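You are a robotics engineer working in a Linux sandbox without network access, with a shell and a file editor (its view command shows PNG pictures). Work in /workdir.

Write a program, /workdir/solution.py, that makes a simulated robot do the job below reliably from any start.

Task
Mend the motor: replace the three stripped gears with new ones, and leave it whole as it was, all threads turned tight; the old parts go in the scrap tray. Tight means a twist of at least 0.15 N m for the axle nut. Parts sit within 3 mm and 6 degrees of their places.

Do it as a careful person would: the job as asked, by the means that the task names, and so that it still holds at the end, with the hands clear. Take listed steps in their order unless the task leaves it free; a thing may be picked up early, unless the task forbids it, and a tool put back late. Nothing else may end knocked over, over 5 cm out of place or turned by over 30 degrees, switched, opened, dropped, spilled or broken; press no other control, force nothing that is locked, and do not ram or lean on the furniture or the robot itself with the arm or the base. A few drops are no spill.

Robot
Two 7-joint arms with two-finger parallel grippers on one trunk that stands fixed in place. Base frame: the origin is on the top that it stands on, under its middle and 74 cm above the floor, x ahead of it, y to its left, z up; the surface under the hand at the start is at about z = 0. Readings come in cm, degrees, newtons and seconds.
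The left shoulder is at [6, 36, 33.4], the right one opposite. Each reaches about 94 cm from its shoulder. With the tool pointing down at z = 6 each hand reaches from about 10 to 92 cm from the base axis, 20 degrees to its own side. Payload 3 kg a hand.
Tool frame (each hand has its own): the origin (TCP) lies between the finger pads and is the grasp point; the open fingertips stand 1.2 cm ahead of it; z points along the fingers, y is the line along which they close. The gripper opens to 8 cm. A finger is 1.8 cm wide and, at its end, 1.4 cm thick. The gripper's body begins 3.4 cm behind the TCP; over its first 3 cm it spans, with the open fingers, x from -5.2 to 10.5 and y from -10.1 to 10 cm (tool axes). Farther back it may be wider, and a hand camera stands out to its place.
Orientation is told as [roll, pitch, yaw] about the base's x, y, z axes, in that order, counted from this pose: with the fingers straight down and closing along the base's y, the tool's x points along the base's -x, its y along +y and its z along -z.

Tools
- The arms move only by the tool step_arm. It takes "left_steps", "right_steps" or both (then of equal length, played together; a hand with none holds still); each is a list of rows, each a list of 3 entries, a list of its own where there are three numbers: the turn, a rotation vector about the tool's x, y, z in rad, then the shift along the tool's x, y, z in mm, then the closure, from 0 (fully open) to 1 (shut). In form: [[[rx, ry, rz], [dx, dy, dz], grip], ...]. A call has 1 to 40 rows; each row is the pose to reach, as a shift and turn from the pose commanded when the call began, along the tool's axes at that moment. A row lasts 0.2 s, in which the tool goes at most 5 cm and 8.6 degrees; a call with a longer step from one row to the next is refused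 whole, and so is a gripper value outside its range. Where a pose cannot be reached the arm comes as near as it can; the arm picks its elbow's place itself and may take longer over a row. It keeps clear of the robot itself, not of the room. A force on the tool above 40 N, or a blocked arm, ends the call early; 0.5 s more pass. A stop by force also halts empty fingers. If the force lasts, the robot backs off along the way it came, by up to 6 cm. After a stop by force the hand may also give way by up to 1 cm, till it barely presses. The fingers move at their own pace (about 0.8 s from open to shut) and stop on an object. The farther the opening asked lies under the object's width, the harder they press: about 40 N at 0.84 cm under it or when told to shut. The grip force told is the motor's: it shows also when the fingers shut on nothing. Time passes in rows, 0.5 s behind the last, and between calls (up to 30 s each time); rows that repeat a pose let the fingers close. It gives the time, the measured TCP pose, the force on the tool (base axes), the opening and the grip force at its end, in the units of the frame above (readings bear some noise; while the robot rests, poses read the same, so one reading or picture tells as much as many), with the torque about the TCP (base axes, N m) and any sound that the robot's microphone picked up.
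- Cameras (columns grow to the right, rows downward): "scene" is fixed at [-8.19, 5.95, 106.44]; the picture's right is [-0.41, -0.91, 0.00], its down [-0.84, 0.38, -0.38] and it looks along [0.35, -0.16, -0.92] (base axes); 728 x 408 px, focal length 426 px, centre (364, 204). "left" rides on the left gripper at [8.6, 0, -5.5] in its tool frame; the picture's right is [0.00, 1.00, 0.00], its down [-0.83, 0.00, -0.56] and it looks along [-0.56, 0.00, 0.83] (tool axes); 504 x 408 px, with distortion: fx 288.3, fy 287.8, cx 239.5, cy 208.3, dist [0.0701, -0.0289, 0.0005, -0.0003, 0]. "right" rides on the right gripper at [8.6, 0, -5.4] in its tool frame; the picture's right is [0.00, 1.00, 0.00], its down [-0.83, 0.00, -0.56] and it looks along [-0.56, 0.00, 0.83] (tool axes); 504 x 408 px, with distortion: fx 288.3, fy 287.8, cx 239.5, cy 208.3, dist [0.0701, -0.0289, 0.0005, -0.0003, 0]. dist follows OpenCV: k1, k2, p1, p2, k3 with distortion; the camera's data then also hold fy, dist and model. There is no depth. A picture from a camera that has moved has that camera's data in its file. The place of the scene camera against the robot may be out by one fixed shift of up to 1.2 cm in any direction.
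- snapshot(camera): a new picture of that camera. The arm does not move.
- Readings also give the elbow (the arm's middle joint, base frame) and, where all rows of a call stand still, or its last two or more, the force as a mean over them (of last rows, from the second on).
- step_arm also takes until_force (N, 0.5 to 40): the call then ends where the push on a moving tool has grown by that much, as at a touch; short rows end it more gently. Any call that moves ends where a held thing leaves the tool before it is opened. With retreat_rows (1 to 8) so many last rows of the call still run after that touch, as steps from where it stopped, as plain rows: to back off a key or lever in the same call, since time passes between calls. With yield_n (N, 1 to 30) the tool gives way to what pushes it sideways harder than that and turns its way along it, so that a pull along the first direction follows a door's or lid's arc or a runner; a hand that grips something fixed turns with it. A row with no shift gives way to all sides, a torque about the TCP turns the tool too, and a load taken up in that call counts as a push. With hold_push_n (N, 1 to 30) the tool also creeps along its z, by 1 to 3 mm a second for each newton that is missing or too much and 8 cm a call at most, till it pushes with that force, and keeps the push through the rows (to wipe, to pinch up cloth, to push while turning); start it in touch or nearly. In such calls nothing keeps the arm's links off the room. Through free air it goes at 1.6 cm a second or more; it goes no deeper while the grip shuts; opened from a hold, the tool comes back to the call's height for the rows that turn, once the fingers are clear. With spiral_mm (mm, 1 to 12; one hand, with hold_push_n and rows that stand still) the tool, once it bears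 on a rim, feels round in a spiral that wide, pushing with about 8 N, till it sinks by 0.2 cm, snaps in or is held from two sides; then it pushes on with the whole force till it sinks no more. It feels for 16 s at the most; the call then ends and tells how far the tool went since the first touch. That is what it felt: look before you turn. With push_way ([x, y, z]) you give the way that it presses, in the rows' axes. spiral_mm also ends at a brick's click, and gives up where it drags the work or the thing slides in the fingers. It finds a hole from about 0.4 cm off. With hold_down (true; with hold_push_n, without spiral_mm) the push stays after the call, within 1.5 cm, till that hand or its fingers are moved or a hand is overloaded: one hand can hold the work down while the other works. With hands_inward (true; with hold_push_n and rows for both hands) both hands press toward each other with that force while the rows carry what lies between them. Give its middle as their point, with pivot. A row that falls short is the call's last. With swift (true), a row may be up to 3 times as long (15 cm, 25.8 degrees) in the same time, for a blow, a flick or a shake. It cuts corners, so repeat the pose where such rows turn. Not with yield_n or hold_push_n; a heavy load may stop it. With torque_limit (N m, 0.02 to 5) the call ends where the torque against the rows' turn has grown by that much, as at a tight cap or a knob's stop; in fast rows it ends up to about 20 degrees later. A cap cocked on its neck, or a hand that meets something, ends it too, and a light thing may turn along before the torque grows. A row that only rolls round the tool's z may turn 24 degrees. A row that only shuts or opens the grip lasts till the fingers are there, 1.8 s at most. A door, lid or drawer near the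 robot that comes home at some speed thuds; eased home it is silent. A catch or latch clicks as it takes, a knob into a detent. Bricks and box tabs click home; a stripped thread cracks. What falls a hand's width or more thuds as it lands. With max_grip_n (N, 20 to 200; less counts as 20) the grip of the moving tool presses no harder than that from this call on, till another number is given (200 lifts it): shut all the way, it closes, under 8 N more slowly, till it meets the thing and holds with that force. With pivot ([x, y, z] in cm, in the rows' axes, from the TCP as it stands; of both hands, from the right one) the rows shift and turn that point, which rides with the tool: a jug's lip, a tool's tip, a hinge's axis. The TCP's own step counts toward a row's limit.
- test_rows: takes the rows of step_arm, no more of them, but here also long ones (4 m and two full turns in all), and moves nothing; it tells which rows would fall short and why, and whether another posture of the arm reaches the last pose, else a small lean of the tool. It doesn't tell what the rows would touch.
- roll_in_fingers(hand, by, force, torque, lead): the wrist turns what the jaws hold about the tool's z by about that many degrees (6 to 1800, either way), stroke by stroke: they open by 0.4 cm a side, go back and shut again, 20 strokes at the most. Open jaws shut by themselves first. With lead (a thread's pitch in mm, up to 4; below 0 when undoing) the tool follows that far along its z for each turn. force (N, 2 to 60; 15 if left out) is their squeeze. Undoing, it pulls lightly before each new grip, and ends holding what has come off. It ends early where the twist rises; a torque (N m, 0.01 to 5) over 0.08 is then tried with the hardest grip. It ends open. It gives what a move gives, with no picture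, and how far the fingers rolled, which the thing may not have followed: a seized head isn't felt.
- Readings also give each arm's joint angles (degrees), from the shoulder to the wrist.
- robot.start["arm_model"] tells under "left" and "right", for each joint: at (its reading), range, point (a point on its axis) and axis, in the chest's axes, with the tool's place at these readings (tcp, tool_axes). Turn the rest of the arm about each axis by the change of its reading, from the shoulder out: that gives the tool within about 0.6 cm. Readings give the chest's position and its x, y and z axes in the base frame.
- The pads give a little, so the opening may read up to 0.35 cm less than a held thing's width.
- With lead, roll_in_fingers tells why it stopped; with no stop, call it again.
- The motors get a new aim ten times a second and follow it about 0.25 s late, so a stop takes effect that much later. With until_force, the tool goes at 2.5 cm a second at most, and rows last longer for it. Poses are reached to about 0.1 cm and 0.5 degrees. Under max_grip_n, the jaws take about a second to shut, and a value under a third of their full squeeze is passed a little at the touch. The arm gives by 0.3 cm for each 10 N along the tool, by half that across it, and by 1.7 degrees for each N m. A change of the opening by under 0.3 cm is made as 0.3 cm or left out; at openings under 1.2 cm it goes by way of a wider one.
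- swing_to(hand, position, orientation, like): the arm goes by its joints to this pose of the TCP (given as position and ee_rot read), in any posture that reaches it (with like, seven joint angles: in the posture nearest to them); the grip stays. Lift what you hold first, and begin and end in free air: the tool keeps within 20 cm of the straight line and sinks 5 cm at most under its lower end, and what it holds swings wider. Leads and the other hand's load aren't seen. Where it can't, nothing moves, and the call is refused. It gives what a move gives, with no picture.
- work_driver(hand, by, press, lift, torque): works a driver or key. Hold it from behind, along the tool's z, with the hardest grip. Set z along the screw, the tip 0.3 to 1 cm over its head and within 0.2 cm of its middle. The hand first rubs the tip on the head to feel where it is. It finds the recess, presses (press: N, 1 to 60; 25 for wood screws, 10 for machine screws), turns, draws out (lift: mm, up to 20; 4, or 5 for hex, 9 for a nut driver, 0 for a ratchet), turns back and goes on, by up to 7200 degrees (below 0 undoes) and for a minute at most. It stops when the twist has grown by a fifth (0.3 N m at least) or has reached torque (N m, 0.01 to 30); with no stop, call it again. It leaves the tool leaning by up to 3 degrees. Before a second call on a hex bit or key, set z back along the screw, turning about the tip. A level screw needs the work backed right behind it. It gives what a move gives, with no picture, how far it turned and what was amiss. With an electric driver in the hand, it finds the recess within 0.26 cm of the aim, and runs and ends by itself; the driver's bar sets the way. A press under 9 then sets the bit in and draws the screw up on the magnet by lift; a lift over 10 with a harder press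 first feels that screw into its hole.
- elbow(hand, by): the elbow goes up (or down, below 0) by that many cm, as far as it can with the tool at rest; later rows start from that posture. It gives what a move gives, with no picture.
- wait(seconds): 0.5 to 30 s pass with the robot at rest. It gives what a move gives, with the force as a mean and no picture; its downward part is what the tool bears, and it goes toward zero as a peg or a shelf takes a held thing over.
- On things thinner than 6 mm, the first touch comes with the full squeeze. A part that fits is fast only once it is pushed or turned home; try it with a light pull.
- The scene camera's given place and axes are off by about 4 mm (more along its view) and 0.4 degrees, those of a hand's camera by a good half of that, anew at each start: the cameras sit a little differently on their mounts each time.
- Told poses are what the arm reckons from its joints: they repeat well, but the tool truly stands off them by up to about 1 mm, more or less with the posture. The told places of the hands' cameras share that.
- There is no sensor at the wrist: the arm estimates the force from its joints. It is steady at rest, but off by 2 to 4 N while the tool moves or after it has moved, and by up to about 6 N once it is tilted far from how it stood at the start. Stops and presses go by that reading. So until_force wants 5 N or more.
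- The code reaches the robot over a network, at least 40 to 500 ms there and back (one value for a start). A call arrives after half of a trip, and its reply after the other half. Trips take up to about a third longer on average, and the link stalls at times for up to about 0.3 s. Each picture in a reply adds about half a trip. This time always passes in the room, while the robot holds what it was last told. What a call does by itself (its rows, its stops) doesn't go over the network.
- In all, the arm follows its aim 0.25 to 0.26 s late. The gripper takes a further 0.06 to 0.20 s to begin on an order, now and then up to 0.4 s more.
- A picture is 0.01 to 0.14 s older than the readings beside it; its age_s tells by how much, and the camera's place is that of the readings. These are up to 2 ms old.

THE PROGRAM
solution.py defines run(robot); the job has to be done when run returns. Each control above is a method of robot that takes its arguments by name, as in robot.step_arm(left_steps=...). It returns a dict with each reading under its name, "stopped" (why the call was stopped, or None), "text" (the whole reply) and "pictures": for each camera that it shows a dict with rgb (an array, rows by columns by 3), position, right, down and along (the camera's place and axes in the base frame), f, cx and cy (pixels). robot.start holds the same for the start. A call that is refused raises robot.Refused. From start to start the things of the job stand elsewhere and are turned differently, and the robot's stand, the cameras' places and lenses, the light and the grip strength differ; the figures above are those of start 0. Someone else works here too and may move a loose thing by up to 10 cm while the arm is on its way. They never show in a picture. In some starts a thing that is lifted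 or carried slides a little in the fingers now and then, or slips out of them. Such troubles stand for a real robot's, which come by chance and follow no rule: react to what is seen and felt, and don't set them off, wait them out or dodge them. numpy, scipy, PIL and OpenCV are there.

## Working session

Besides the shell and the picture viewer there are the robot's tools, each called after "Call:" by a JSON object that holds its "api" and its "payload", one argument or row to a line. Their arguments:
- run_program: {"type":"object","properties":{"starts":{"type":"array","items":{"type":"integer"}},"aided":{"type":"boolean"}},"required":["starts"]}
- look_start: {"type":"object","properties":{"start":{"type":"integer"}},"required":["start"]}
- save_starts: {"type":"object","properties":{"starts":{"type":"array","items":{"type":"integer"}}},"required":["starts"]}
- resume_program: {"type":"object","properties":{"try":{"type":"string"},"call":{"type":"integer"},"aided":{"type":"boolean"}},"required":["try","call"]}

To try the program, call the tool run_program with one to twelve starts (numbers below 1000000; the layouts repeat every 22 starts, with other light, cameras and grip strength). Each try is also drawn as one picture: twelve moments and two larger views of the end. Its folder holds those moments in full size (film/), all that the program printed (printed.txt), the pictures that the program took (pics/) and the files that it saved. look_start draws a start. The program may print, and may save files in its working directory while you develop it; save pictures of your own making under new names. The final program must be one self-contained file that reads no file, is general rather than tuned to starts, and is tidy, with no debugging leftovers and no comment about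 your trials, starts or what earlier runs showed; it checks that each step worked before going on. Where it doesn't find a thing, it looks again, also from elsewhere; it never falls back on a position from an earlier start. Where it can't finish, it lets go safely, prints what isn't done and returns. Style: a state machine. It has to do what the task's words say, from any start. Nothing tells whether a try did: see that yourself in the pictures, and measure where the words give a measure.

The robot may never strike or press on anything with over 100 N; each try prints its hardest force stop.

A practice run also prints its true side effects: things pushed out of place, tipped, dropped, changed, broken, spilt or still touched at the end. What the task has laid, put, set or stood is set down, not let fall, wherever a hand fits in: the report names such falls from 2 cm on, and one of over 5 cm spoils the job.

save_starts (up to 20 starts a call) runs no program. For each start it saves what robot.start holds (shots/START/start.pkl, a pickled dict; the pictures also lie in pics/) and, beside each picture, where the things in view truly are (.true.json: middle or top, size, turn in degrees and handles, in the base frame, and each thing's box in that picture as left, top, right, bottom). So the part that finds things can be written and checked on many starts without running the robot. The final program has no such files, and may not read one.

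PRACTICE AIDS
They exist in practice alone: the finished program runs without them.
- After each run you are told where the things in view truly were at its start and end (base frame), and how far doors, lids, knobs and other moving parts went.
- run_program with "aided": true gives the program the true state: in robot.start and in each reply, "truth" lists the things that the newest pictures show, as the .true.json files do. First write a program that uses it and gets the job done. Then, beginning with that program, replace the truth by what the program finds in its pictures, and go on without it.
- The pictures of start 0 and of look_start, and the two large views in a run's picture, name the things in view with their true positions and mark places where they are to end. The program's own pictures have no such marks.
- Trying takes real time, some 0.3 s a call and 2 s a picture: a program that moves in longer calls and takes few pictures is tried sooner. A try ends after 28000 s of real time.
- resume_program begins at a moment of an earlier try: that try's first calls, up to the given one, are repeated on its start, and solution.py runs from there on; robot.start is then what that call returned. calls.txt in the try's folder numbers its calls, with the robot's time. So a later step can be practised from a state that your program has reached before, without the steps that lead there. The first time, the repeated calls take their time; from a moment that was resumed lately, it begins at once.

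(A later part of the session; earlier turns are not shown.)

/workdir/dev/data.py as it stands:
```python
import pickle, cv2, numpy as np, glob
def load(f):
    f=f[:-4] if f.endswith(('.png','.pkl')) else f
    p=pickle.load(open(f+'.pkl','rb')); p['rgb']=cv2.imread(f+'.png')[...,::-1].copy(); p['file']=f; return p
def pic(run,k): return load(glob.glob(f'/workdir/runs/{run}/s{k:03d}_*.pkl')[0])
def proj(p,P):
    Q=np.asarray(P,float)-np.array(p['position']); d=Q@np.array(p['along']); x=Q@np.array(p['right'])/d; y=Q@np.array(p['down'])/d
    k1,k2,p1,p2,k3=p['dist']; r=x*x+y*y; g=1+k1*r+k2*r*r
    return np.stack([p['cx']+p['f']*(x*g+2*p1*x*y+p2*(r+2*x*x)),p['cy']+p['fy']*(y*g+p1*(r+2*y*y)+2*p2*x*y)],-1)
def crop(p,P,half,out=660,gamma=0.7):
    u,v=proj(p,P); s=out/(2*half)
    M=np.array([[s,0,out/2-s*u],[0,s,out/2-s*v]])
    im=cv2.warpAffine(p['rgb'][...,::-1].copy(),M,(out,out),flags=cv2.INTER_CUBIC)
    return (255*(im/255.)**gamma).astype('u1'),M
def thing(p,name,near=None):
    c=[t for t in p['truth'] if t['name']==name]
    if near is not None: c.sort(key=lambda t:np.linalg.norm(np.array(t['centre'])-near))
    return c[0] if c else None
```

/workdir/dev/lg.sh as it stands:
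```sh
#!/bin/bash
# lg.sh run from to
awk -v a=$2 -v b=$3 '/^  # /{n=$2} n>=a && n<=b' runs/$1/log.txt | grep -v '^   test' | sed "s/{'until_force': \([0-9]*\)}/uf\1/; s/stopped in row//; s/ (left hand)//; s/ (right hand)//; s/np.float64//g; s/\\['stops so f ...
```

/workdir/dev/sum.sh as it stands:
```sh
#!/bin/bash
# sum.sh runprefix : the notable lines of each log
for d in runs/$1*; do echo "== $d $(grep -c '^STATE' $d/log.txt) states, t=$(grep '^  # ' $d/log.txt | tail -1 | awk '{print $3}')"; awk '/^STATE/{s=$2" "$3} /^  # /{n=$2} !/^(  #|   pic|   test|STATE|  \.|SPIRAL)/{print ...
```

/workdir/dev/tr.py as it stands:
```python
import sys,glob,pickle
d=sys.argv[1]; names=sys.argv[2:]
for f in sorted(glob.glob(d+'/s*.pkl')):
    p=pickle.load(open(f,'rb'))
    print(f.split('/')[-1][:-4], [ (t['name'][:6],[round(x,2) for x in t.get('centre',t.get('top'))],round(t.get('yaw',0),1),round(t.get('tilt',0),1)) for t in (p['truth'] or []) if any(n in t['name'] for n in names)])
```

Call:
{"api": "run_program", "payload": {
  "starts": [190,191,192,193,194,195,196,208,197,198],
  "aided": true
}}

```text
start 190: the program ran to its end; ended at 539 s after 239 calls; force stops 0; side effects: none; picture: runs/032_start190/film.png
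truly, at the start (base frame, cm): planet gear middle [26.3, -21.5, 2.9], turned -103.0 degrees; planet gear middle [24.6, -28.8, 2.9], turned -72.0 degrees; planet gear middle [22.9, -36.1, 2.9], turned -41.0 degrees; hub shell middle [15.0, -8.0, 9.0], turned -90.0 degrees; axle nut middle [15.0, -8.0, 14.9], turned -90.0 degrees; mot scrap top [22.8, 16.9, 0.4], turned -92.0 degrees; hub motor leaflet middle [43.8, -4.6, 13.3], turned -89.0 degrees; yellow lead middle [38.2, -57.6, 0.3]; green lead middle [30.3, -57.5, 0.3]; white lead middle [45.9, -56.0, 0.3]; gear board middle [24.6, -28.8, 1.5], turned -103.0 degrees
truly, at the end (base frame, cm): planet gear middle [26.3, -21.5, 2.9], turned -103.0 degrees; planet gear middle [24.6, -28.8, 2.9], turned -72.0 degrees; planet gear middle [22.9, -36.1, 2.9], turned -41.0 degrees; hub shell middle [15.0, -8.0, 9.0], turned -90.0 degrees; axle spacer middle [55.9, 40.1, 0.7], turned 118.0 degrees; axle nut middle [61.9, 34.0, 0.6], turned -92.0 degrees; mot scrap top [22.8, 16.9, 0.4], turned -92.0 degrees; yellow t-shirt middle [33.1, 44.1, 3.5], its own corners (two of the hem, then the upper outer ends) [[27.1, 41.7, 0.1], [32.2, 46.4, 0.1], [43.9, 43.1, 0.1], [35.5, 40.3, 0.1]], the middle of its top edge [34.7, 41.9, 7.6], 17% lying open
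set_aside: the part has left the fingers
FOUND [ 55.86  39.93   0.1    0.     0.   160.16]
The motor is mended.
real seconds 863

start 191: the program ran to its end; ended at 545 s after 257 calls; force stops 1, the hardest at 40 N; side effects: none; picture: runs/032_start191/film.png
truly, at the start (base frame, cm): planet gear middle [23.2, -14.5, 2.9], turned -88.0 degrees; planet gear middle [23.5, -22.0, 2.9], turned -57.0 degrees; planet gear middle [23.7, -29.5, 2.9], turned -26.0 degrees; hub shell middle [15.0, 2.0, 9.0], turned -90.0 degrees; axle nut middle [15.0, 2.0, 14.9], turned -90.0 degrees; mot scrap top [23.5, 27.6, 0.4], turned -98.0 degrees; hub motor leaflet middle [44.0, 3.9, 13.3], turned -87.0 degrees
truly, at the end (base frame, cm): planet gear middle [23.2, -14.5, 2.9], turned -88.0 degrees; planet gear middle [23.5, -22.0, 2.9], turned -57.0 degrees; planet gear middle [23.7, -29.5, 2.9], turned -26.0 degrees; hub shell middle [15.0, 2.0, 9.0], turned -90.0 degrees; axle spacer middle [52.0, 50.1, 0.7], turned 25.0 degrees; axle nut middle [54.1, 44.0, 0.6], turned -80.0 degrees; mot scrap top [23.5, 27.6, 0.4], turned -98.0 degrees; yellow t-shirt middle [33.1, 54.1, 3.5], its own corners (two of the hem, then the upper outer ends) [[27.1, 51.7, 0.1], [32.2, 56.4, 0.1], [43.9, 53.1, 0.1], [35.6, 50.2, 0.1]], the middle of its top edge [34.7, 51.9, 7.6], 17% lying open; scrap tray middle [23.5, 27.6, 1.5], turned -98.0 degrees
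set_aside: tipped on purpose
FOUND [ 51.11  45.16   0.     0.     0.   120.03]
The motor is mended.
real seconds 837

start 192: the program ran to its end; ended at 1074 s after 443 calls; force stops 0; side effects: none; picture: runs/032_start192/film.png
truly, at the start (base frame, cm): planet gear middle [23.4, -20.8, 2.9], turned -97.0 degrees; planet gear middle [22.4, -28.2, 2.9], turned -66.0 degrees; planet gear middle [21.5, -35.7, 2.9], turned -35.0 degrees; hub shell middle [15.0, -8.0, 9.0], turned -90.0 degrees; axle spacer middle [15.0, -8.0, 13.6], turned -90.0 degrees; axle nut middle [15.0, -8.0, 14.9], turned -90.0 degrees; mot scrap top [21.7, 16.3, 0.4], turned -70.0 degrees; hub motor leaflet middle [45.3, -7.8, 13.3], turned -86.0 degrees; green lead middle [30.3, -57.5, 0.3]; yellow lead middle [38.2, -57.6, 0.3]; blue lead middle [22.6, -57.6, 0.3]; white lead middle [45.9, -56.0, 0.3]; green plug middle [32.3, -67.1, 0.6], turned 0.0 degrees; yellow plug middle [36.1, -67.1, 0.6], turned 0.0 degrees; green plug middle [28.3, -67.1, 0.6], turned 0.0 degrees; yellow plug middle [40.1, -67.1, 0.6], turned 0.0 degrees
truly, at the end (base frame, cm): planet gear middle [22.4, -28.2, 2.9], turned -66.0 degrees; planet gear middle [21.5, -35.7, 2.9], turned -35.0 degrees; hub shell middle [15.0, -8.0, 9.0], turned -90.0 degrees; axle spacer middle [55.9, 30.0, 0.7], turned 28.0 degrees; axle nut middle [50.0, 32.0, 0.6], turned -155.0 degrees; mot scrap top [21.7, 16.3, 0.4], turned -70.0 degrees; yellow t-shirt middle [33.1, 44.1, 3.4], its own corners (two of the hem, then the upper outer ends) [[27.1, 41.7, 0.1], [32.2, 46.4, 0.1], [43.9, 43.1, 0.1], [35.5, 40.3, 0.1]], the middle of its top edge [34.8, 41.8, 7.4], 17% lying open; hub motor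 leaflet middle [45.6, -8.4, 13.3], turned -87.0 degrees; scrap tray middle [21.7, 16.3, 1.5], turned -70.0 degrees
set_aside: the part has left the fingers
FOUND [  36.25   20.61    0.      0.      0.   -159.93]
The motor is mended.
real seconds 1562

start 193: the program ran to its end; ended at 1416 s after 665 calls; force stops 0; side effects: none; picture: runs/032_start193/film.png
truly, at the start (base frame, cm): planet gear middle [22.8, -24.4, 2.9], turned -84.0 degrees; hub shell middle [15.0, -8.0, 9.0], turned -90.0 degrees; axle nut middle [15.0, -8.0, 14.9], turned -90.0 degrees; mot scrap top [18.6, 15.3, 0.4], turned -96.0 degrees; hub motor leaflet middle [45.2, -6.9, 13.3], turned -87.0 degrees; yellow lead middle [38.2, -57.6, 0.3]; white lead middle [45.9, -56.0, 0.3]; green lead middle [30.3, -57.5, 0.3]; white plug middle [43.9, -65.6, 0.6], turned 0.0 degrees; yellow plug middle [40.1, -67.1, 0.6], turned 0.0 degrees; yellow plug middle [36.1, -67.1, 0.6], turned 0.0 degrees; white plug middle [47.9, -65.6, 0.6], turned 0.0 degrees; green plug middle [32.3, -67.1, 0.6], turned 0.0 degrees; gear board middle [23.6, -31.8, 1.5], turned -84.0 degrees
truly, at the end (base frame, cm): planet gear middle [22.8, -24.4, 2.9], turned -84.0 degrees; planet gear middle [23.6, -31.8, 2.9], turned -53.0 degrees; planet gear middle [24.4, -39.3, 2.9], turned -22.0 degrees; hub shell middle [15.0, -8.0, 9.0], turned -90.0 degrees; axle spacer middle [15.0, -8.0, 13.7], turned -90.0 degrees; mot scrap top [18.6, 15.3, 0.4], turned -96.0 degrees; gear board middle [23.6, -31.8, 1.5], turned -84.0 degrees; green lead middle [30.3, -57.5, 0.3]; blue lead middle [22.6, -57.6, 0.3]; yellow lead middle [38.2, -57.6, 0.3]; white lead middle [45.9, -56.0, 0.3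]; hub motor core middle [15.0, -8.0, 8.0], turned -90.0 degrees; green plug middle [28.3, -67.1, 0.6], turned 0.0 degrees; blue plug middle [24.5, -67.1, 0.6], turned 0.0 degrees; green plug middle [32.3, -67.1, 0.6], turned 0.0 degrees; hub motor leaflet middle [45.2, -6.9, 13.3], turned -87.0 degrees
search: axle nut not found
search: axle nut not found
Not done: set_aside axle nut, set_aside spacer
real seconds 2249

start 194: the program ran to its end; ended at 578 s after 307 calls; force stops 0; side effects: none; picture: runs/032_start194/film.png
truly, at the start (base frame, cm): planet gear middle [25.7, -24.9, 2.9], turned -90.0 degrees; planet gear middle [25.6, -32.4, 2.9], turned -59.0 degrees; planet gear middle [25.6, -39.9, 2.9], turned -28.0 degrees; hub shell middle [15.0, -8.0, 9.0], turned -90.0 degrees; axle nut middle [15.0, -8.0, 14.9], turned -90.0 degrees; mot scrap top [24.2, 14.8, 0.4], turned -80.0 degrees; hub motor leaflet middle [44.5, -5.8, 13.3], turned -87.0 degrees; white lead middle [45.9, -56.0, 0.3]; yellow lead middle [38.2, -57.6, 0.3]; green lead middle [30.3, -57.5, 0.3]; white plug middle [43.9, -65.6, 0.6], turned 0.0 degrees; white plug middle [47.9, -65.6, 0.6], turned 0.0 degrees; yellow plug middle [40.1, -67.1, 0.6], turned 0.0 degrees; yellow plug middle [36.1, -67.1, 0.6], turned 0.0 degrees; green plug middle [32.3, -67.1, 0.6], turned 0.0 degrees; blue lead middle [22.6, -57.6, 0.3]
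truly, at the end (base frame, cm): planet gear middle [25.7, -24.9, 2.9], turned -90.0 degrees; planet gear middle [25.6, -32.4, 2.9], turned -59.0 degrees; planet gear middle [25.6, -39.9, 2.9], turned -28.0 degrees; hub shell middle [15.0, -8.0, 9.0], turned -90.0 degrees; axle spacer middle [39.4, 11.1, 0.7], turned -164.0 degrees; axle nut middle [54.1, 34.1, 0.6], turned 147.0 degrees; mot scrap top [23.5, 10.5, 0.4], turned -51.0 degrees; hub motor core middle [15.0, -8.0, 8.0], turned -90.0 degrees; scrap tray middle [23.5, 10.5, 1.5], turned -51.0 degrees; hub motor leaflet middle [48.8, -4.7, 13.3], turned -98.0 degrees; gear board middle [25.6, -32.4, 1.5], turned -90.0 degrees
FOUND [ 23.91   2.07   2.76  51.46   4.01 -55.76]
grasp: the fingers do not get down to the part
Not done: set_aside spacer
real seconds 894

start 195: the program ran to its end; ended at 1539 s after 799 calls; force stops 1, the hardest at 40 N; side effects: none; picture: runs/032_start195/film.png
truly, at the start (base frame, cm): planet gear middle [25.0, -22.9, 2.9], turned -88.0 degrees; planet gear middle [25.2, -30.4, 2.9], turned -57.0 degrees; planet gear middle [25.5, -37.9, 2.9], turned -26.0 degrees; hub shell middle [15.0, -8.0, 9.0], turned -90.0 degrees; axle nut middle [15.0, -8.0, 14.9], turned -90.0 degrees; mot scrap top [19.4, 16.0, 0.4], turned -109.0 degrees; hub motor leaflet middle [45.3, -7.0, 13.3], turned -96.0 degrees; gear board middle [25.2, -30.4, 1.5], turned -88.0 degrees; green lead middle [30.3, -57.5, 0.3]; yellow lead middle [38.2, -57.6, 0.3]; blue lead middle [22.6, -57.6, 0.3]
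truly, at the end (base frame, cm): planet gear middle [25.0, -22.9, 2.9], turned -88.0 degrees; planet gear middle [25.2, -30.4, 2.9], turned -57.0 degrees; planet gear middle [25.5, -37.9, 2.9], turned -26.0 degrees; hub shell middle [15.0, -8.0, 9.0], turned -90.0 degrees; axle spacer middle [15.0, -8.0, 13.7], turned -90.0 degrees; mot scrap top [19.4, 16.0, 0.4], turned -109.0 degrees; hub motor core middle [15.0, -8.0, 8.0], turned -90.0 degrees; hub motor leaflet middle [45.3, -7.0, 13.3], turned -96.0 degrees; gear board middle [25.2, -30.4, 1.5], turned -88.0 degrees; scrap tray middle [19.4, 16.0, 1.5], turned -109.0 degrees
grasp: the fingers did not close on the part
search: axle nut not found
Not done: set_aside axle nut, set_aside spacer
real seconds 2277

start 196: the program ran to its end; ended at 531 s after 314 calls; force stops 0; side effects: none; picture: runs/032_start196/film.png
truly, at the start (base frame, cm): planet gear middle [22.2, -13.9, 2.9], turned -98.0 degrees; planet gear middle [21.3, -21.3, 2.9], turned -67.0 degrees; planet gear middle [20.3, -28.8, 2.9], turned -36.0 degrees; hub shell middle [15.0, 2.0, 9.0], turned -90.0 degrees; axle nut middle [15.0, 2.0, 14.9], turned -90.0 degrees; mot scrap top [24.0, 25.9, 0.4], turned -94.0 degrees; hub motor leaflet middle [42.8, 4.1, 13.3], turned -90.0 degrees
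truly, at the end (base frame, cm): planet gear middle [22.2, -13.9, 2.9], turned -98.0 degrees; planet gear middle [21.3, -21.3, 2.9], turned -67.0 degrees; planet gear middle [20.3, -28.8, 2.9], turned -36.0 degrees; hub shell middle [15.0, 2.0, 9.0], turned -90.0 degrees; axle spacer middle [39.8, 33.7, 0.7], turned 38.0 degrees; axle nut middle [62.0, 44.0, 0.6], turned 39.0 degrees; mot scrap top [24.0, 25.9, 0.4], turned -94.0 degrees; scrap tray middle [24.0, 25.9, 1.5], turned -94.0 degrees; yellow t-shirt middle [33.1, 54.1, 3.5], its own corners (two of the hem, then the upper outer ends) [[27.1, 51.7, 0.1], [32.2, 56.4, 0.1], [43.9, 53.1, 0.1], [35.6, 50.2, 0.1]], the middle of its top edge [34.7, 51.9, 7.6], 17% lying open; hub motor leaflet middle [42.9, 2.9, 13.3], turned -91.0 degrees
FOUND [ 54.74  51.38   1.03 -89.41   0.01 167.53]
FOUND [ 60.05  57.06   0.02   0.     0.   -40.41]
The motor is mended.
real seconds 900

start 208: the program ran to its end; ended at 392 s after 131 calls; force stops 0; side effects: none; picture: runs/032_start208/film.png
truly, at the start (base frame, cm): planet gear middle [20.5, -3.2, 2.9], turned -80.0 degrees; planet gear middle [21.8, -10.6, 2.9], turned -49.0 degrees; planet gear middle [23.2, -18.0, 2.9], turned -18.0 degrees; hub shell middle [15.0, 12.0, 9.0], turned -90.0 degrees; axle nut middle [15.0, 12.0, 14.9], turned -90.0 degrees; mot scrap top [25.0, 32.9, 0.4], turned -92.0 degrees; hub motor leaflet middle [43.3, 12.2, 13.3], turned -90.0 degrees; yellow t-shirt middle [33.1, 64.1, 3.5], its own corners (two of the hem, then the upper outer ends) [[27.1, 61.7, 0.1], [32.2, 66.4, 0.1], [43.9, 63.1, 0.1], [35.5, 60.3, 0.1]], the middle of its top edge [34.7, 61.9, 7.6], 17% lying open
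truly, at the end (base frame, cm): planet gear middle [20.5, -3.2, 2.9], turned -80.0 degrees; planet gear middle [21.8, -10.6, 2.9], turned -49.0 degrees; planet gear middle [23.2, -18.0, 2.9], turned -18.0 degrees; hub shell middle [15.0, 12.0, 9.0], turned -90.0 degrees; axle spacer middle [55.8, -26.0, 0.7], turned 94.0 degrees; axle nut middle [50.0, -26.0, 0.6], turned -137.0 degrees; mot scrap top [25.0, 32.9, 0.4], turned -92.0 degrees; white lead middle [45.9, -36.0, 0.3]; yellow lead middle [38.2, -37.6, 0.3]; white plug middle [47.9, -45.6, 0.6], turned 1.0 degrees; white plug middle [43.9, -45.6, 0.6], turned 1.0 degrees; yellow plug middle [40.1, -47.1, 0.6], turned 0.0 degrees; green lead middle [30.3, -37.5, 0.3]; yellow plug middle [36.1, -47.1, 0.6], turned 0.0 degrees; green plug middle [32.3, -47.1, 0.6], turned 0.0 degrees; green plug middle [28.3, -47.1, 0.6], turned 0.0 degrees
set_aside: tipped on purpose
FOUND [  50.93  -34.76    0.09    0.      0.   -119.75]
The motor is mended.
real seconds 628

start 197: the program ran to its end; ended at 659 s after 390 calls; force stops 1, the hardest at 40 N; side effects: mot scrap was pushed out of place; picture: runs/032_start197/film.png
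truly, at the start (base frame, cm): planet gear middle [23.9, -21.7, 2.9], turned -76.0 degrees; planet gear middle [25.6, -28.9, 2.9], turned -45.0 degrees; planet gear middle [27.4, -36.2, 2.9], turned -14.0 degrees; hub shell middle [15.0, -8.0, 9.0], turned -90.0 degrees; axle spacer middle [15.0, -8.0, 13.6], turned -90.0 degrees; axle nut middle [15.0, -8.0, 14.9], turned -90.0 degrees; mot scrap top [24.0, 13.7, 0.4], turned -80.0 degrees; white lead middle [45.9, -56.0, 0.3]; yellow lead middle [38.2, -57.6, 0.3]; hub motor leaflet middle [43.9, -4.6, 13.3], turned -89.0 degrees; green lead middle [30.3, -57.5, 0.3]; white plug middle [43.9, -65.6, 0.6], turned 0.0 degrees; white plug middle [47.9, -65.6, 0.6], turned 0.0 degrees; yellow plug middle [40.1, -67.1, 0.6], turned 0.0 degrees; yellow plug middle [36.1, -67.1, 0.6], turned 0.0 degrees; green plug middle [32.3, -67.1, 0.6], turned 0.0 degrees
truly, at the end (base frame, cm): planet gear middle [23.9, -21.7, 2.9], turned -76.0 degrees; planet gear middle [25.6, -28.9, 2.9], turned -45.0 degrees; planet gear middle [27.4, -36.2, 2.9], turned -14.0 degrees; hub shell middle [15.0, -8.0, 9.0], turned -90.0 degrees; axle spacer middle [52.6, 17.3, 0.8], turned -119.0 degrees; axle nut middle [62.1, 33.9, 0.6], turned 148.0 degrees; mot scrap top [20.2, 10.1, 0.4], turned -50.0 degrees; hub motor leaflet middle [43.9, -4.7, 13.3], turned -90.0 degrees; scrap tray middle [20.2, 10.1, 1.5], turned -50.0 degrees; hub motor core middle [15.0, -8.0, 8.0], turned -90.0 degrees; gear board middle [25.6, -28.9, 1.5], turned -76.0 degrees
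FOUND [ 29.67   7.29   1.97  69.85   1.46 132.36]
reach_for_loose_part: no way leads there
Not done: set_aside spacer
real seconds 985

start 198: the program ran to its end; ended at 441 s after 180 calls; force stops 0; side effects: none; picture: runs/032_start198/film.png
truly, at the start (base frame, cm): planet gear middle [25.6, -20.7, 2.9], turned -96.0 degrees; planet gear middle [24.8, -28.2, 2.9], turned -65.0 degrees; planet gear middle [24.0, -35.6, 2.9], turned -34.0 degrees; hub shell middle [15.0, -8.0, 9.0], turned -90.0 degrees; axle spacer middle [15.0, -8.0, 13.6], turned -90.0 degrees; axle nut middle [15.0, -8.0, 14.9], turned -90.0 degrees; hub motor leaflet middle [44.0, -8.0, 13.3], turned -90.0 degrees
truly, at the end (base frame, cm): axle spacer middle [38.0, 24.1, 0.7], turned 144.0 degrees; axle nut middle [58.1, 45.9, 0.6], turned -119.0 degrees; mot scrap top [23.6, 16.8, 0.4], turned -75.0 degrees; scrap tray middle [23.6, 16.8, 1.5], turned -75.0 degrees; yellow t-shirt middle [33.1, 44.1, 3.5], its own corners (two of the hem, then the upper outer ends) [[27.1, 41.7, 0.1], [32.2, 46.4, 0.1], [43.9, 43.1, 0.1], [35.6, 40.2, 0.1]], the middle of its top edge [34.7, 41.9, 7.6], 17% lying open; hub motor leaflet middle [44.1, -8.0, 13.3], turned -90.0 degrees
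set_aside: tipped on purpose
FOUND [53.71 46.7   0.    0.    0.   39.77]
The motor is mended.
real seconds 746
```

```bash
cd /workdir && for s in 190 191 192 194 196 197 198 208; do ./dev/sum.sh 032_start$s 125 | grep -v "mended\|real sec\|on purpose" | sed 's/; the commanded.*//; s/stopped in row [0-9]* (left hand): //' ; done
```

```text
== runs/032_start190 62 states, t=539.0
  [45 set_aside axle] TIP drop [52.92 26.04 10.13  0.   84.48 63.57]
  [56 search axle] FOUND [ 56.85  35.22   1.59  99.06 -55.28 116.86]
  [81 search axle] FOUND [  53.96   49.83    1.26 -180.48   -0.81  -80.89]
  [107 search axle] FOUND [ 53.79  49.81   1.3  123.74 -53.64 179.34]
  [112 grasp axle] grasp: the fingers do not get down to the part
  [124 search axle] FOUND [  53.75   49.87    1.35  119.78  -56.05 -178.27]
  [148 search axle] FOUND [ 54.85  48.53   0.     0.     0.   -31.71]
  [180 set_aside spacer] set_aside: the part has left the fingers
  [190 search spacer] FOUND [ 37.83  23.45   0.     0.     0.   -80.12]
  [205 set_aside spacer] set_aside: the part has left the fingers
  [218 search spacer] FOUND [ 55.86  39.93   0.1    0.     0.   160.16]
== runs/032_start191 57 states, t=545.0
  [46 set_aside axle] TIP drop [45.39 34.86  9.44  0.   93.91 43.25]
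  [47 set_aside axle] set_aside: row 1 steps farther than a row can; nothing moved
  [84 search axle] FOUND [  50.37   40.6     1.1  -179.77   -1.02  -30.73]
  [108 search axle] FOUND [ 53.99  47.9    1.25 106.78  -0.27 -28.94]
  [113 grasp axle] grasp: the fingers do not get down to the part
  [125 search axle] FOUND [ 53.95  47.92   1.32 107.97   1.04 -28.87]
  [132 grasp axle] grasp: the fingers did not close on the part
  [145 search axle] FOUND [ 54.01  47.94   1.3  108.46  -1.53 -29.8 ]
  [151 grasp axle] grasp: the fingers do not get down to the part
  [163 search axle] FOUND [ 53.95  47.92   1.3  123.21 -55.85 -56.32]
  [188 search axle] FOUND [54.62 48.6   0.    0.    0.   46.29]
  [224 set_aside spacer] TIP drop [46.33 38.72 11.9   0.   73.88 49.68]
  [235 search spacer] FOUND [ 51.11  45.16   0.     0.     0.   120.03]
== runs/032_start192 53 states, t=1073.9
  [35 lift axle] lift: the part has left the fingers
  [41 search axle] FOUND in motor [14.96 -8.04 15.34  0.   -0.01 16.16]
  [58 set_aside axle] TIP drop [41.37 25.56  9.89  0.   71.82 73.94]
  [239 search axle] FOUND [ 13.97  -1.37   3.16 110.89  -1.08 179.53]
  [239 reach_for_loose_part axle] reach_for_loose_part: no way leads there
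  [338 search axle] FOUND [ 42.83  33.21   1.27 107.79  -1.01  21.14]
  [344 grasp axle] grasp: the fingers do not get down to the part
  [356 search axle] FOUND [ 42.75  33.2    1.35 125.74 -51.71  -6.16]
  [380 search axle] FOUND [47.52 32.47  0.    0.    0.   94.4 ]
  [412 set_aside spacer] set_aside: the part has left the fingers
  [422 search spacer] FOUND [  36.25   20.61    0.      0.      0.   -159.93]
== runs/032_start194 50 states, t=577.6
  [45 set_aside axle] TIP drop [48.08 26.66  9.3   0.   82.86 88.6 ]
  [56 search axle] FOUND [ 48.74  33.51   0.     0.     0.   138.76]
  [92 set_aside spacer] TIP drop [46.36 23.03 12.75  0.   99.02 47.41]
  [93 set_aside spacer] set_aside: row 1 steps farther than a row can; nothing moved
  [161 search spacer] FOUND [29.55 12.5   2.84 45.89  5.12 94.38]
  [168 grasp spacer] grasp: the part has left the fingers
  [181 search spacer] FOUND [ 23.99   1.98   2.57  62.33   0.2  -51.01]
  [186 grasp spacer] grasp: the fingers do not get down to the part
  [198 search spacer] FOUND [ 24.07   2.22   2.98  57.61  -3.7  -32.55]
  [204 grasp spacer] grasp: the fingers do not get down to the part
  [222 search spacer] FOUND [  20.5    21.32    0.72  -79.66   -0.2  -141.41]
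  [222 reach_for_loose_part spacer] reach_for_loose_part: no way leads there
  [235 search spacer] FOUND [20.23 21.11  1.63 85.82 -0.3  41.95]
  [235 reach_for_loose_part spacer] reach_for_loose_part: no way leads there
  [281 search spacer] FOUND [  20.42   21.28    1.41  -87.31   -0.14 -141.42]
  [281 reach_for_loose_part spacer] reach_for_loose_part: no way leads there
  [298 search spacer] FOUND [ 23.91   2.07   2.76  51.46   4.01 -55.76]
  [303 grasp spacer] grasp: the fingers do not get down to the part
  [306 withdraw spacer] Not done: set_aside spacer
== runs/032_start196 58 states, t=531.3
  [46 set_aside axle] TIP drop [54.71 39.35 10.37  0.   91.51 70.68]
  [47 set_aside axle] set_aside: row 1 steps farther than a row can; nothing moved
  [148 search axle] FOUND [  54.84   41.19    1.18 -179.13   -0.26  -65.5 ]
  [159 set_aside axle] set_aside: the arm was blocked
  [178 search axle] FOUND [  56.02   60.1     1.22  122.89  -55.35 -178.73]
  [183 grasp axle] grasp: the fingers do not get down to the part
  [195 search axle] FOUND [  56.01   60.13    1.3   107.75    0.98 -150.1 ]
  [219 search axle] FOUND [ 55.91  59.25   0.     0.     0.   131.01]
  [256 set_aside spacer] TIP drop [53.08 43.47 12.42  0.   72.73 77.47]
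  [267 search spacer] FOUND [ 54.74  51.38   1.03 -89.41   0.01 167.53]
  [292 search spacer] FOUND [ 60.05  57.06   0.02   0.     0.   -40.41]
== runs/032_start197 55 states, t=658.7
  [45 set_aside axle] TIP drop [53.94 32.93 12.62  0.   94.48 78.4 ]
  [58 search axle] FOUND [ 50.48  30.73   1.39 129.22 -53.74   5.81]
  [83 search axle] FOUND [ 52.75  48.04   0.     0.     0.   146.25]
  [119 set_aside spacer] TIP drop [53.4  30.39 12.49  0.   94.24 86.66]
  [153 search spacer] FOUND [ 29.18  17.81   0.75  68.11  -0.9  101.17]
  [158 grasp spacer] grasp: the fingers do not get down to the part
  [192 search spacer] FOUND [29.64  5.83  2.59 64.6   3.82  8.02]
  [199 grasp spacer] grasp: the part has left the fingers
  [245 search spacer] FOUND [ 28.92   7.63   2.5   43.66  -9.7  141.4 ]
  [245 reach_for_loose_part spacer] reach_for_loose_part: no way leads there
  [258 search spacer] FOUND [ 29.01   7.68   2.29  61.85  -0.41 127.78]
  [258 reach_for_loose_part spacer] reach_for_loose_part: no way leads there
  [318 search spacer] FOUND [29.25  6.11  2.29 46.71  5.3  35.04]
  [323 grasp spacer] grasp: the fingers do not get down to the part
  [342 search spacer] FOUND [ 20.13  19.23   0.76 -85.95   0.13 -49.93]
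  [342 reach_for_loose_part spacer] reach_for_loose_part: no way leads there
  [388 search spacer] FOUND [ 29.67   7.29   1.97  69.85   1.46 132.36]
  [388 reach_for_loose_part spacer] reach_for_loose_part: no way leads there
  [390 withdraw spacer] Not done: set_aside spacer
== runs/032_start198 40 states, t=440.5
  [45 set_aside axle] TIP drop [53.76 29.16 11.59  0.   95.98 86.52]
  [46 set_aside axle] set_aside: row 1 steps farther than a row can; nothing moved
  [77 search axle] FOUND [  54.32   25.11    0.01    0.      0.   -147.57]
  [83 grasp axle] grasp: the fingers do not get down to the part
  [95 search axle] FOUND [ 54.37  25.13   0.     0.     0.   -27.29]
  [98 reach_for_loose_part axle] reach_for_loose_part: the arm was blocked (forearm on somethin
  [110 search axle] FOUND [ 54.39  25.13   0.     0.     0.   -28.11]
  [147 set_aside spacer] TIP drop [52.43 30.08 11.96  0.   70.84 85.38]
  [158 search spacer] FOUND [53.71 46.7   0.    0.    0.   39.77]
== runs/032_start208 33 states, t=392.1
  [51 set_aside axle] TIP drop [ 39.05 -18.35  11.37   0.    90.45 -40.31]
  [64 search axle] FOUND [ 42.42 -19.83   0.09   0.     0.    32.65]
  [99 set_aside spacer] TIP drop [ 43.45 -22.34  11.44   0.    80.1  -62.6 ]
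  [110 search spacer] FOUND [  50.93  -34.76    0.09    0.      0.   -119.75]
```

```bash
cd /workdir && for s in 193 195; do ./dev/sum.sh 032_start$s 125 | head -12| grep -v "mended\|real sec\|on purpose" | sed 's/; the commanded.*//; s/stopped in row [0-9]* (left hand): //' ; python dev/tr.py runs/032_start$s nut | grep axle.n | sed -n 6,12p | cut -c1-100; done; ./dev/lg.sh 032_start190 108 113 200;  ./dev/lg.sh 032_start190 125 134 200; ./dev/lg.sh 032_start191 126 133 200; grep -h EXAMINE runs/032_start19[47]/log.txt | awk '$0!~/ 0\.[012][0-9]* \[/' | cut -c1-100
```

```text
== runs/032_start193 15 states, t=1415.8
  [45 set_aside axle] TIP drop [ 45.19  25.35  12.48   0.   103.9   32.66]
  [46 set_aside axle] set_aside: row 1 steps farther than a row can; nothing moved
  [338 search axle] search: axle nut not found
  [662 search axle] search: axle nut not found
  [664 withdraw axle] Not done: set_aside axle nut, set_aside spacer
s005_survey_axle [('axle n', [15.0, -8.0, 14.9], -90.0, 0)]
s006_survey_axle [('axle n', [15.0, -8.0, 14.9], -90.0, 0)]
s007_carry_axle [('axle n', [15.0, -8.1, 19.5], -89.0, 1)]
s008_recover_axle [('axle n', [38.2, 6.9, 1.4], 38.0, 107)]
s009_search_axle [('axle n', [38.2, 6.9, 1.4], 38.0, 107)]
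s010_search_axle [('axle n', [38.2, 6.9, 1.4], 38.0, 107)]
s011_search_axle [('axle n', [38.2, 6.9, 1.4], 38.0, 107)]
== runs/032_start195 34 states, t=1538.9
  [41 set_aside axle] set_aside: the part has left the fingers
  [57 search axle] FOUND [ 22.31   2.64   1.21 122.53 -54.83 -74.04]
  [62 grasp axle] grasp: the fingers do not get down to the part
  [75 search axle] FOUND [ 22.28   2.63   1.33 104.46   4.89 -45.34]
  [100 search axle] FOUND [ 38.98  23.52   1.3  125.99 -55.88 -36.87]
  [106 grasp axle] grasp: the fingers do not get down to the part
  [202 search axle] FOUND [ 19.56  -4.31   3.36 117.83 -36.85 110.15]
  [202 reach_for_loose_part axle] reach_for_loose_part: no way leads there
  [317 search axle] FOUND [ 38.93  23.55   1.35 124.94 -54.83 -35.78]
  [325 grasp axle] grasp: the fingers did not close on the part
  [797 search axle] search: axle nut not found
s005_survey_axle [('axle n', [15.0, -8.0, 14.9], -90.0, 0)]
s006_survey_axle [('axle n', [15.0, -8.0, 14.9], -90.0, 0)]
s007_carry_axle [('axle n', [15.1, -8.0, 19.4], -88.0, 1)]
s008_recover_axle [('axle n', [22.0, 2.1, 1.3], -77.0, 97)]
s009_search_axle [('axle n', [22.0, 2.2, 1.1], -136.0, 107)]
s010_search_axle [('axle n', [22.0, 2.2, 1.1], -136.0, 107)]
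s011_search_axle [('axle n', [22.0, 2.2, 1.1], -136.0, 107)]
  # 110 369.4 r646   [53.53,50.24,7.16] [0.1,-19.1,-62.1] [0.2,-0.3,-0.3] 3.74 [11.1,23.8,-28.7,134.1,59.1,35.3,-129.6]  
STATE grasp axle nut
  # 111 370.6 r647   [53.56,50.36,3.42] [0.1,-19.0,-62.6] [0.2,-0.9,-0.8] 3.74 [8.0,29.7,-25.0,131.5,64.9,34.1,-135.2]  
  # 112 373.1 r648  uf7 [53.51,50.33,1.48] [0.0,-19.0,-62.6] [0.1,-0.2,0.0] 3.74 [6.5,32.7,-23.1,130.1,67.8,33.3,-137.7] STOP  8: touch 
grasp: the fingers do not get down to the part
STATE recover axle nut
   pic s018_recover_axle (call 113)
  # 127 394.4 r676   [53.44,50.43,7.19] [-0.1,0.1,-63.2] [-0.3,-1.0,0.4] 3.74 [-11.6,20.1,-4.7,137.5,4.1,22.6,-83.0]  
STATE grasp axle nut
  # 128 395.6 r677   [53.49,50.39,3.39] [-0.2,0.1,-62.6] [-0.2,-1.0,0.0] 3.74 [-12.4,26.2,-3.7,136.0,5.1,18.1,-83.1]  
  # 129 397.8 r679  uf7 [53.48,50.31,1.25] [0.1,0.0,-63.0] [-0.3,-0.3,1.4] 3.74 [-11.6,29.6,-4.0,135.2,7.3,15.3,-85.0]  
  # 131 399.0 r680   [53.45,50.4,1.26] [0.1,0.0,-63.0] [-0.5,0.1,-0.2] 2.38 [-11.7,29.6,-3.9,135.2,7.3,15.3,-85.2]  
STATE lift axle nut
  # 132 400.6 r683   [53.43,50.36,3.72] [0.1,0.0,-62.9] [-0.5,-1.2,-1.3] 2.38 [-11.1,25.6,-4.7,136.5,6.5,18.0,-84.5]  
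  # 133 401.6 r684   [53.48,50.32,6.21] [0.1,0.0,-63.0] [-1.0,-0.4,-2.2] 2.38 [-10.5,21.6,-5.4,137.4,5.5,21.1,-83.7]  
STATE carry axle nut
STATE set_aside axle nut
  # 128 352.9 r613   [53.68,47.41,7.16] [0.0,0.3,60.8] [0.4,-1.3,0.6] 3.7 [-7.5,19.6,-5.3,138.6,5.4,22.2,43.4]  
STATE grasp axle nut
  # 129 354.2 r614   [53.7,47.45,3.35] [0.3,-0.1,60.8] [0.6,0.7,1.8] 3.7 [-9.4,25.7,-3.3,137.2,4.0,17.4,44.6]  
  # 130 356.4 r615  uf7 [53.66,47.41,1.24] [0.0,0.1,60.9] [1.6,-0.3,4.1] 3.7 [-10.3,29.1,-2.4,136.3,4.9,14.7,43.8]  
  # 132 357.5 r616   [53.62,47.4,1.25] [0.1,0.1,61.0] [1.1,0.3,1.4] 3.31 [-10.1,29.0,-2.6,136.4,4.8,14.8,44.0] STOP  1: the force on the tool passed its limit at 40 N (the readings are from after the 
grasp: the fingers did not close on the part
STATE recover axle nut
   pic s019_recover_axle (call 133)
  . EXAMINE [48.73 33.58  0.6 ] 0.5958797185603337 [ 48.73  33.51  -0.     0.01  -0.57 138.76]
  . EXAMINE [30.1  12.96  0.65] 0.6195163067570983 [29.55 12.5   2.84 45.89  5.12 94.38]
  . EXAMINE [24.66 -1.72  0.65] 0.7204639074194664 [ 23.99   1.98   2.57  62.33   0.2  -51.01]
  . EXAMINE [24.8  -0.67  0.65] 0.4277614240636636 [ 24.07   2.22   2.98  57.61  -3.7  -32.55]
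  . EXAMINE [24.93  0.5   0.65] 0.48889500135858355 [ 23.03   1.2    0.01  87.88   0.05 121.29]
  . EXAMINE [21.9  23.6   0.65] 0.5728944872955559 [  20.5    21.32    0.72  -79.66   -0.2  -141.41]
  . EXAMINE [21.84 21.35  0.65] 0.6752328579736062 [20.23 21.11  1.63 85.82 -0.3  41.95]
  . EXAMINE [21.75 21.17  0.65] 0.6548857129134446 [  20.42   21.28    1.41  -87.31   -0.14 -141.42]
  . EXAMINE [12.43 13.79  0.65] 0.6285978185651769 [  14.14   15.99    0.18  -82.55   -0.37 -140.95]
  . EXAMINE [25.08 -1.33  0.65] 0.5859487983771219 [ 23.91   2.07   2.76  51.46   4.01 -55.76]
  . EXAMINE [50.78 30.6   0.6 ] 0.39107826075275864 [ 50.48  30.73   1.39 129.22 -53.74   5.81]
  . EXAMINE [52.75 48.1   0.6 ] 0.44572994045504094 [ 52.73  48.04   0.     0.51  -1.44 146.25]
  . EXAMINE [27.63 23.34  0.65] 0.4906738876738828 [  26.65   23.07    0.11   87.56   -0.01 -169.18]
  . EXAMINE [28.73 18.11  0.65] 0.5181409645036252 [ 29.18  17.81   0.75  68.11  -0.9  101.17]
  . EXAMINE [20.28  2.11  0.65] 0.37535434326231054 [ 21.12   5.06   3.51  48.39   3.12 -86.59]
  . EXAMINE [28.54 23.84  0.65] 0.5303525360302965 [ 28.57  22.43  -2.22  85.47  -0.59 113.  ]
  . EXAMINE [32.07  5.2   0.65] 0.42445103873201545 [29.64  5.83  2.59 64.6   3.82  8.02]
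  . EXAMINE [30.07  6.63  0.65] 0.4626773479235272 [ 28.92   7.63   2.5   43.66  -9.7  141.4 ]
  . EXAMINE [31.23  7.11  0.65] 0.563524702835511 [ 29.01   7.68   2.29  61.85  -0.41 127.78]
  . EXAMINE [23.35  0.1   0.65] 0.3971632963811246 [  23.96    2.21    2.91  -88.89   -0.   -144.19]
  . EXAMINE [20.62 -2.04  0.65] 0.5465158620135806 [ 20.68  -0.43   0.44  84.45   0.41 150.17]
  . EXAMINE [30.25  6.48  0.65] 0.5023055536254699 [29.25  6.11  2.29 46.71  5.3  35.04]
  . EXAMINE [21.89 -1.05  0.65] 0.3647871227489309 [22.19  0.39  2.02 73.01  2.21 31.79]
  . EXAMINE [20.79 19.58  0.65] 0.4768006369224669 [ 20.13  19.23   0.76 -85.95   0.13 -49.93]
  . EXAMINE [31.17  5.83  0.65] 0.42556062152087315 [ 29.67   7.29   1.97  69.85   1.46 132.36]
```

```bash
cd /workdir && ./dev/lg.sh 032_start195 101 125 150 | grep -v "^  #"; ./dev/lg.sh 032_start195 318 326 170; python dev/tr.py runs/032_start195 nut | awk -F'[][]' '{if($3!=l && $3!="")print $1,$3,$4; if($3!="")l=$3}' | cut -c1-100; cd dev; cat > t12b.py <<'P'
from jb import *
ims=[crop(pic('032_start195',k),[38.9,23.9,1],70,out=320)[0] for k in (22,23,24,25)]
cv2.imwrite('/tmp/m.png',np.hstack(ims))
P
python t12b.py
```

```text
STATE grasp axle nut
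grasp: the fingers do not get down to the part
STATE recover axle nut
   pic s021_recover_axle (call 107)
STATE search axle nut
   pic s022_search_axle (call 113)
   pic s023_search_axle (call 116)
   pic s024_search_axle (call 119)
  . EXAMINE [39.06 23.13  0.6 ] 0.18849214462269115 [ 38.91  22.68   0.84  50.21  -0.34 180.01]
   pic s025_search_axle (call 122)
   pic s026_search_axle (call 125)
  # 320 852.4 r1373   [38.98,23.72,7.18] [-0.2,-0.3,77.5] [0.7,1.8,0.9] 3.71 [0.5,5.7,17.2,163.8,-11.0,10.8,106.0]  
  # 321 853.5 r1374   [38.85,23.0,7.16] [0.2,0.0,83.7] [2.0,2.3,0.5] 3.71 [1.8,5.9,17.5,163.5,-8.7,11.2,111.4]  
STATE grasp axle nut
  # 322 854.7 r1375   [38.88,22.98,3.39] [-0.1,-0.2,84.2] [-0.2,0.9,1.5] 3.71 [15.0,14.7,3.0,161.5,-14.6,3.9,116.6]  
  # 323 857.3 r1377  uf7 [38.87,22.96,1.22] [-0.1,-0.1,83.7] [3.3,2.5,0.3] 3.71 [22.1,19.8,-0.5,160.5,-0.5,-0.3,105.8] STOP  8: touch 
  # 325 858.5 r1378   [38.74,22.94,1.28] [0.3,-0.2,83.6] [2.9,1.3,1.0] 3.24 [22.1,19.5,-0.4,160.5,-0.5,0.3,105.8] STOP  1: the force on the tool passed its limit at 40 N 
grasp: the fingers did not close on the part
STATE recover axle nut
   pic s086_recover_axle (call 326)
s000_find_motor_axle  15.0, -8.0, 14.9 , -90.0, 0)
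s007_carry_axle  15.1, -8.0, 19.4 , -88.0, 1)
s008_recover_axle  22.0, 2.1, 1.3 , -77.0, 97)
s009_search_axle  22.0, 2.2, 1.1 , -136.0, 107)
s018_search_axle  39.0, 22.9, 1.1 , -96.0, 107)
s086_recover_axle  38.9, 22.9, 1.1 , -95.0, 107)
```

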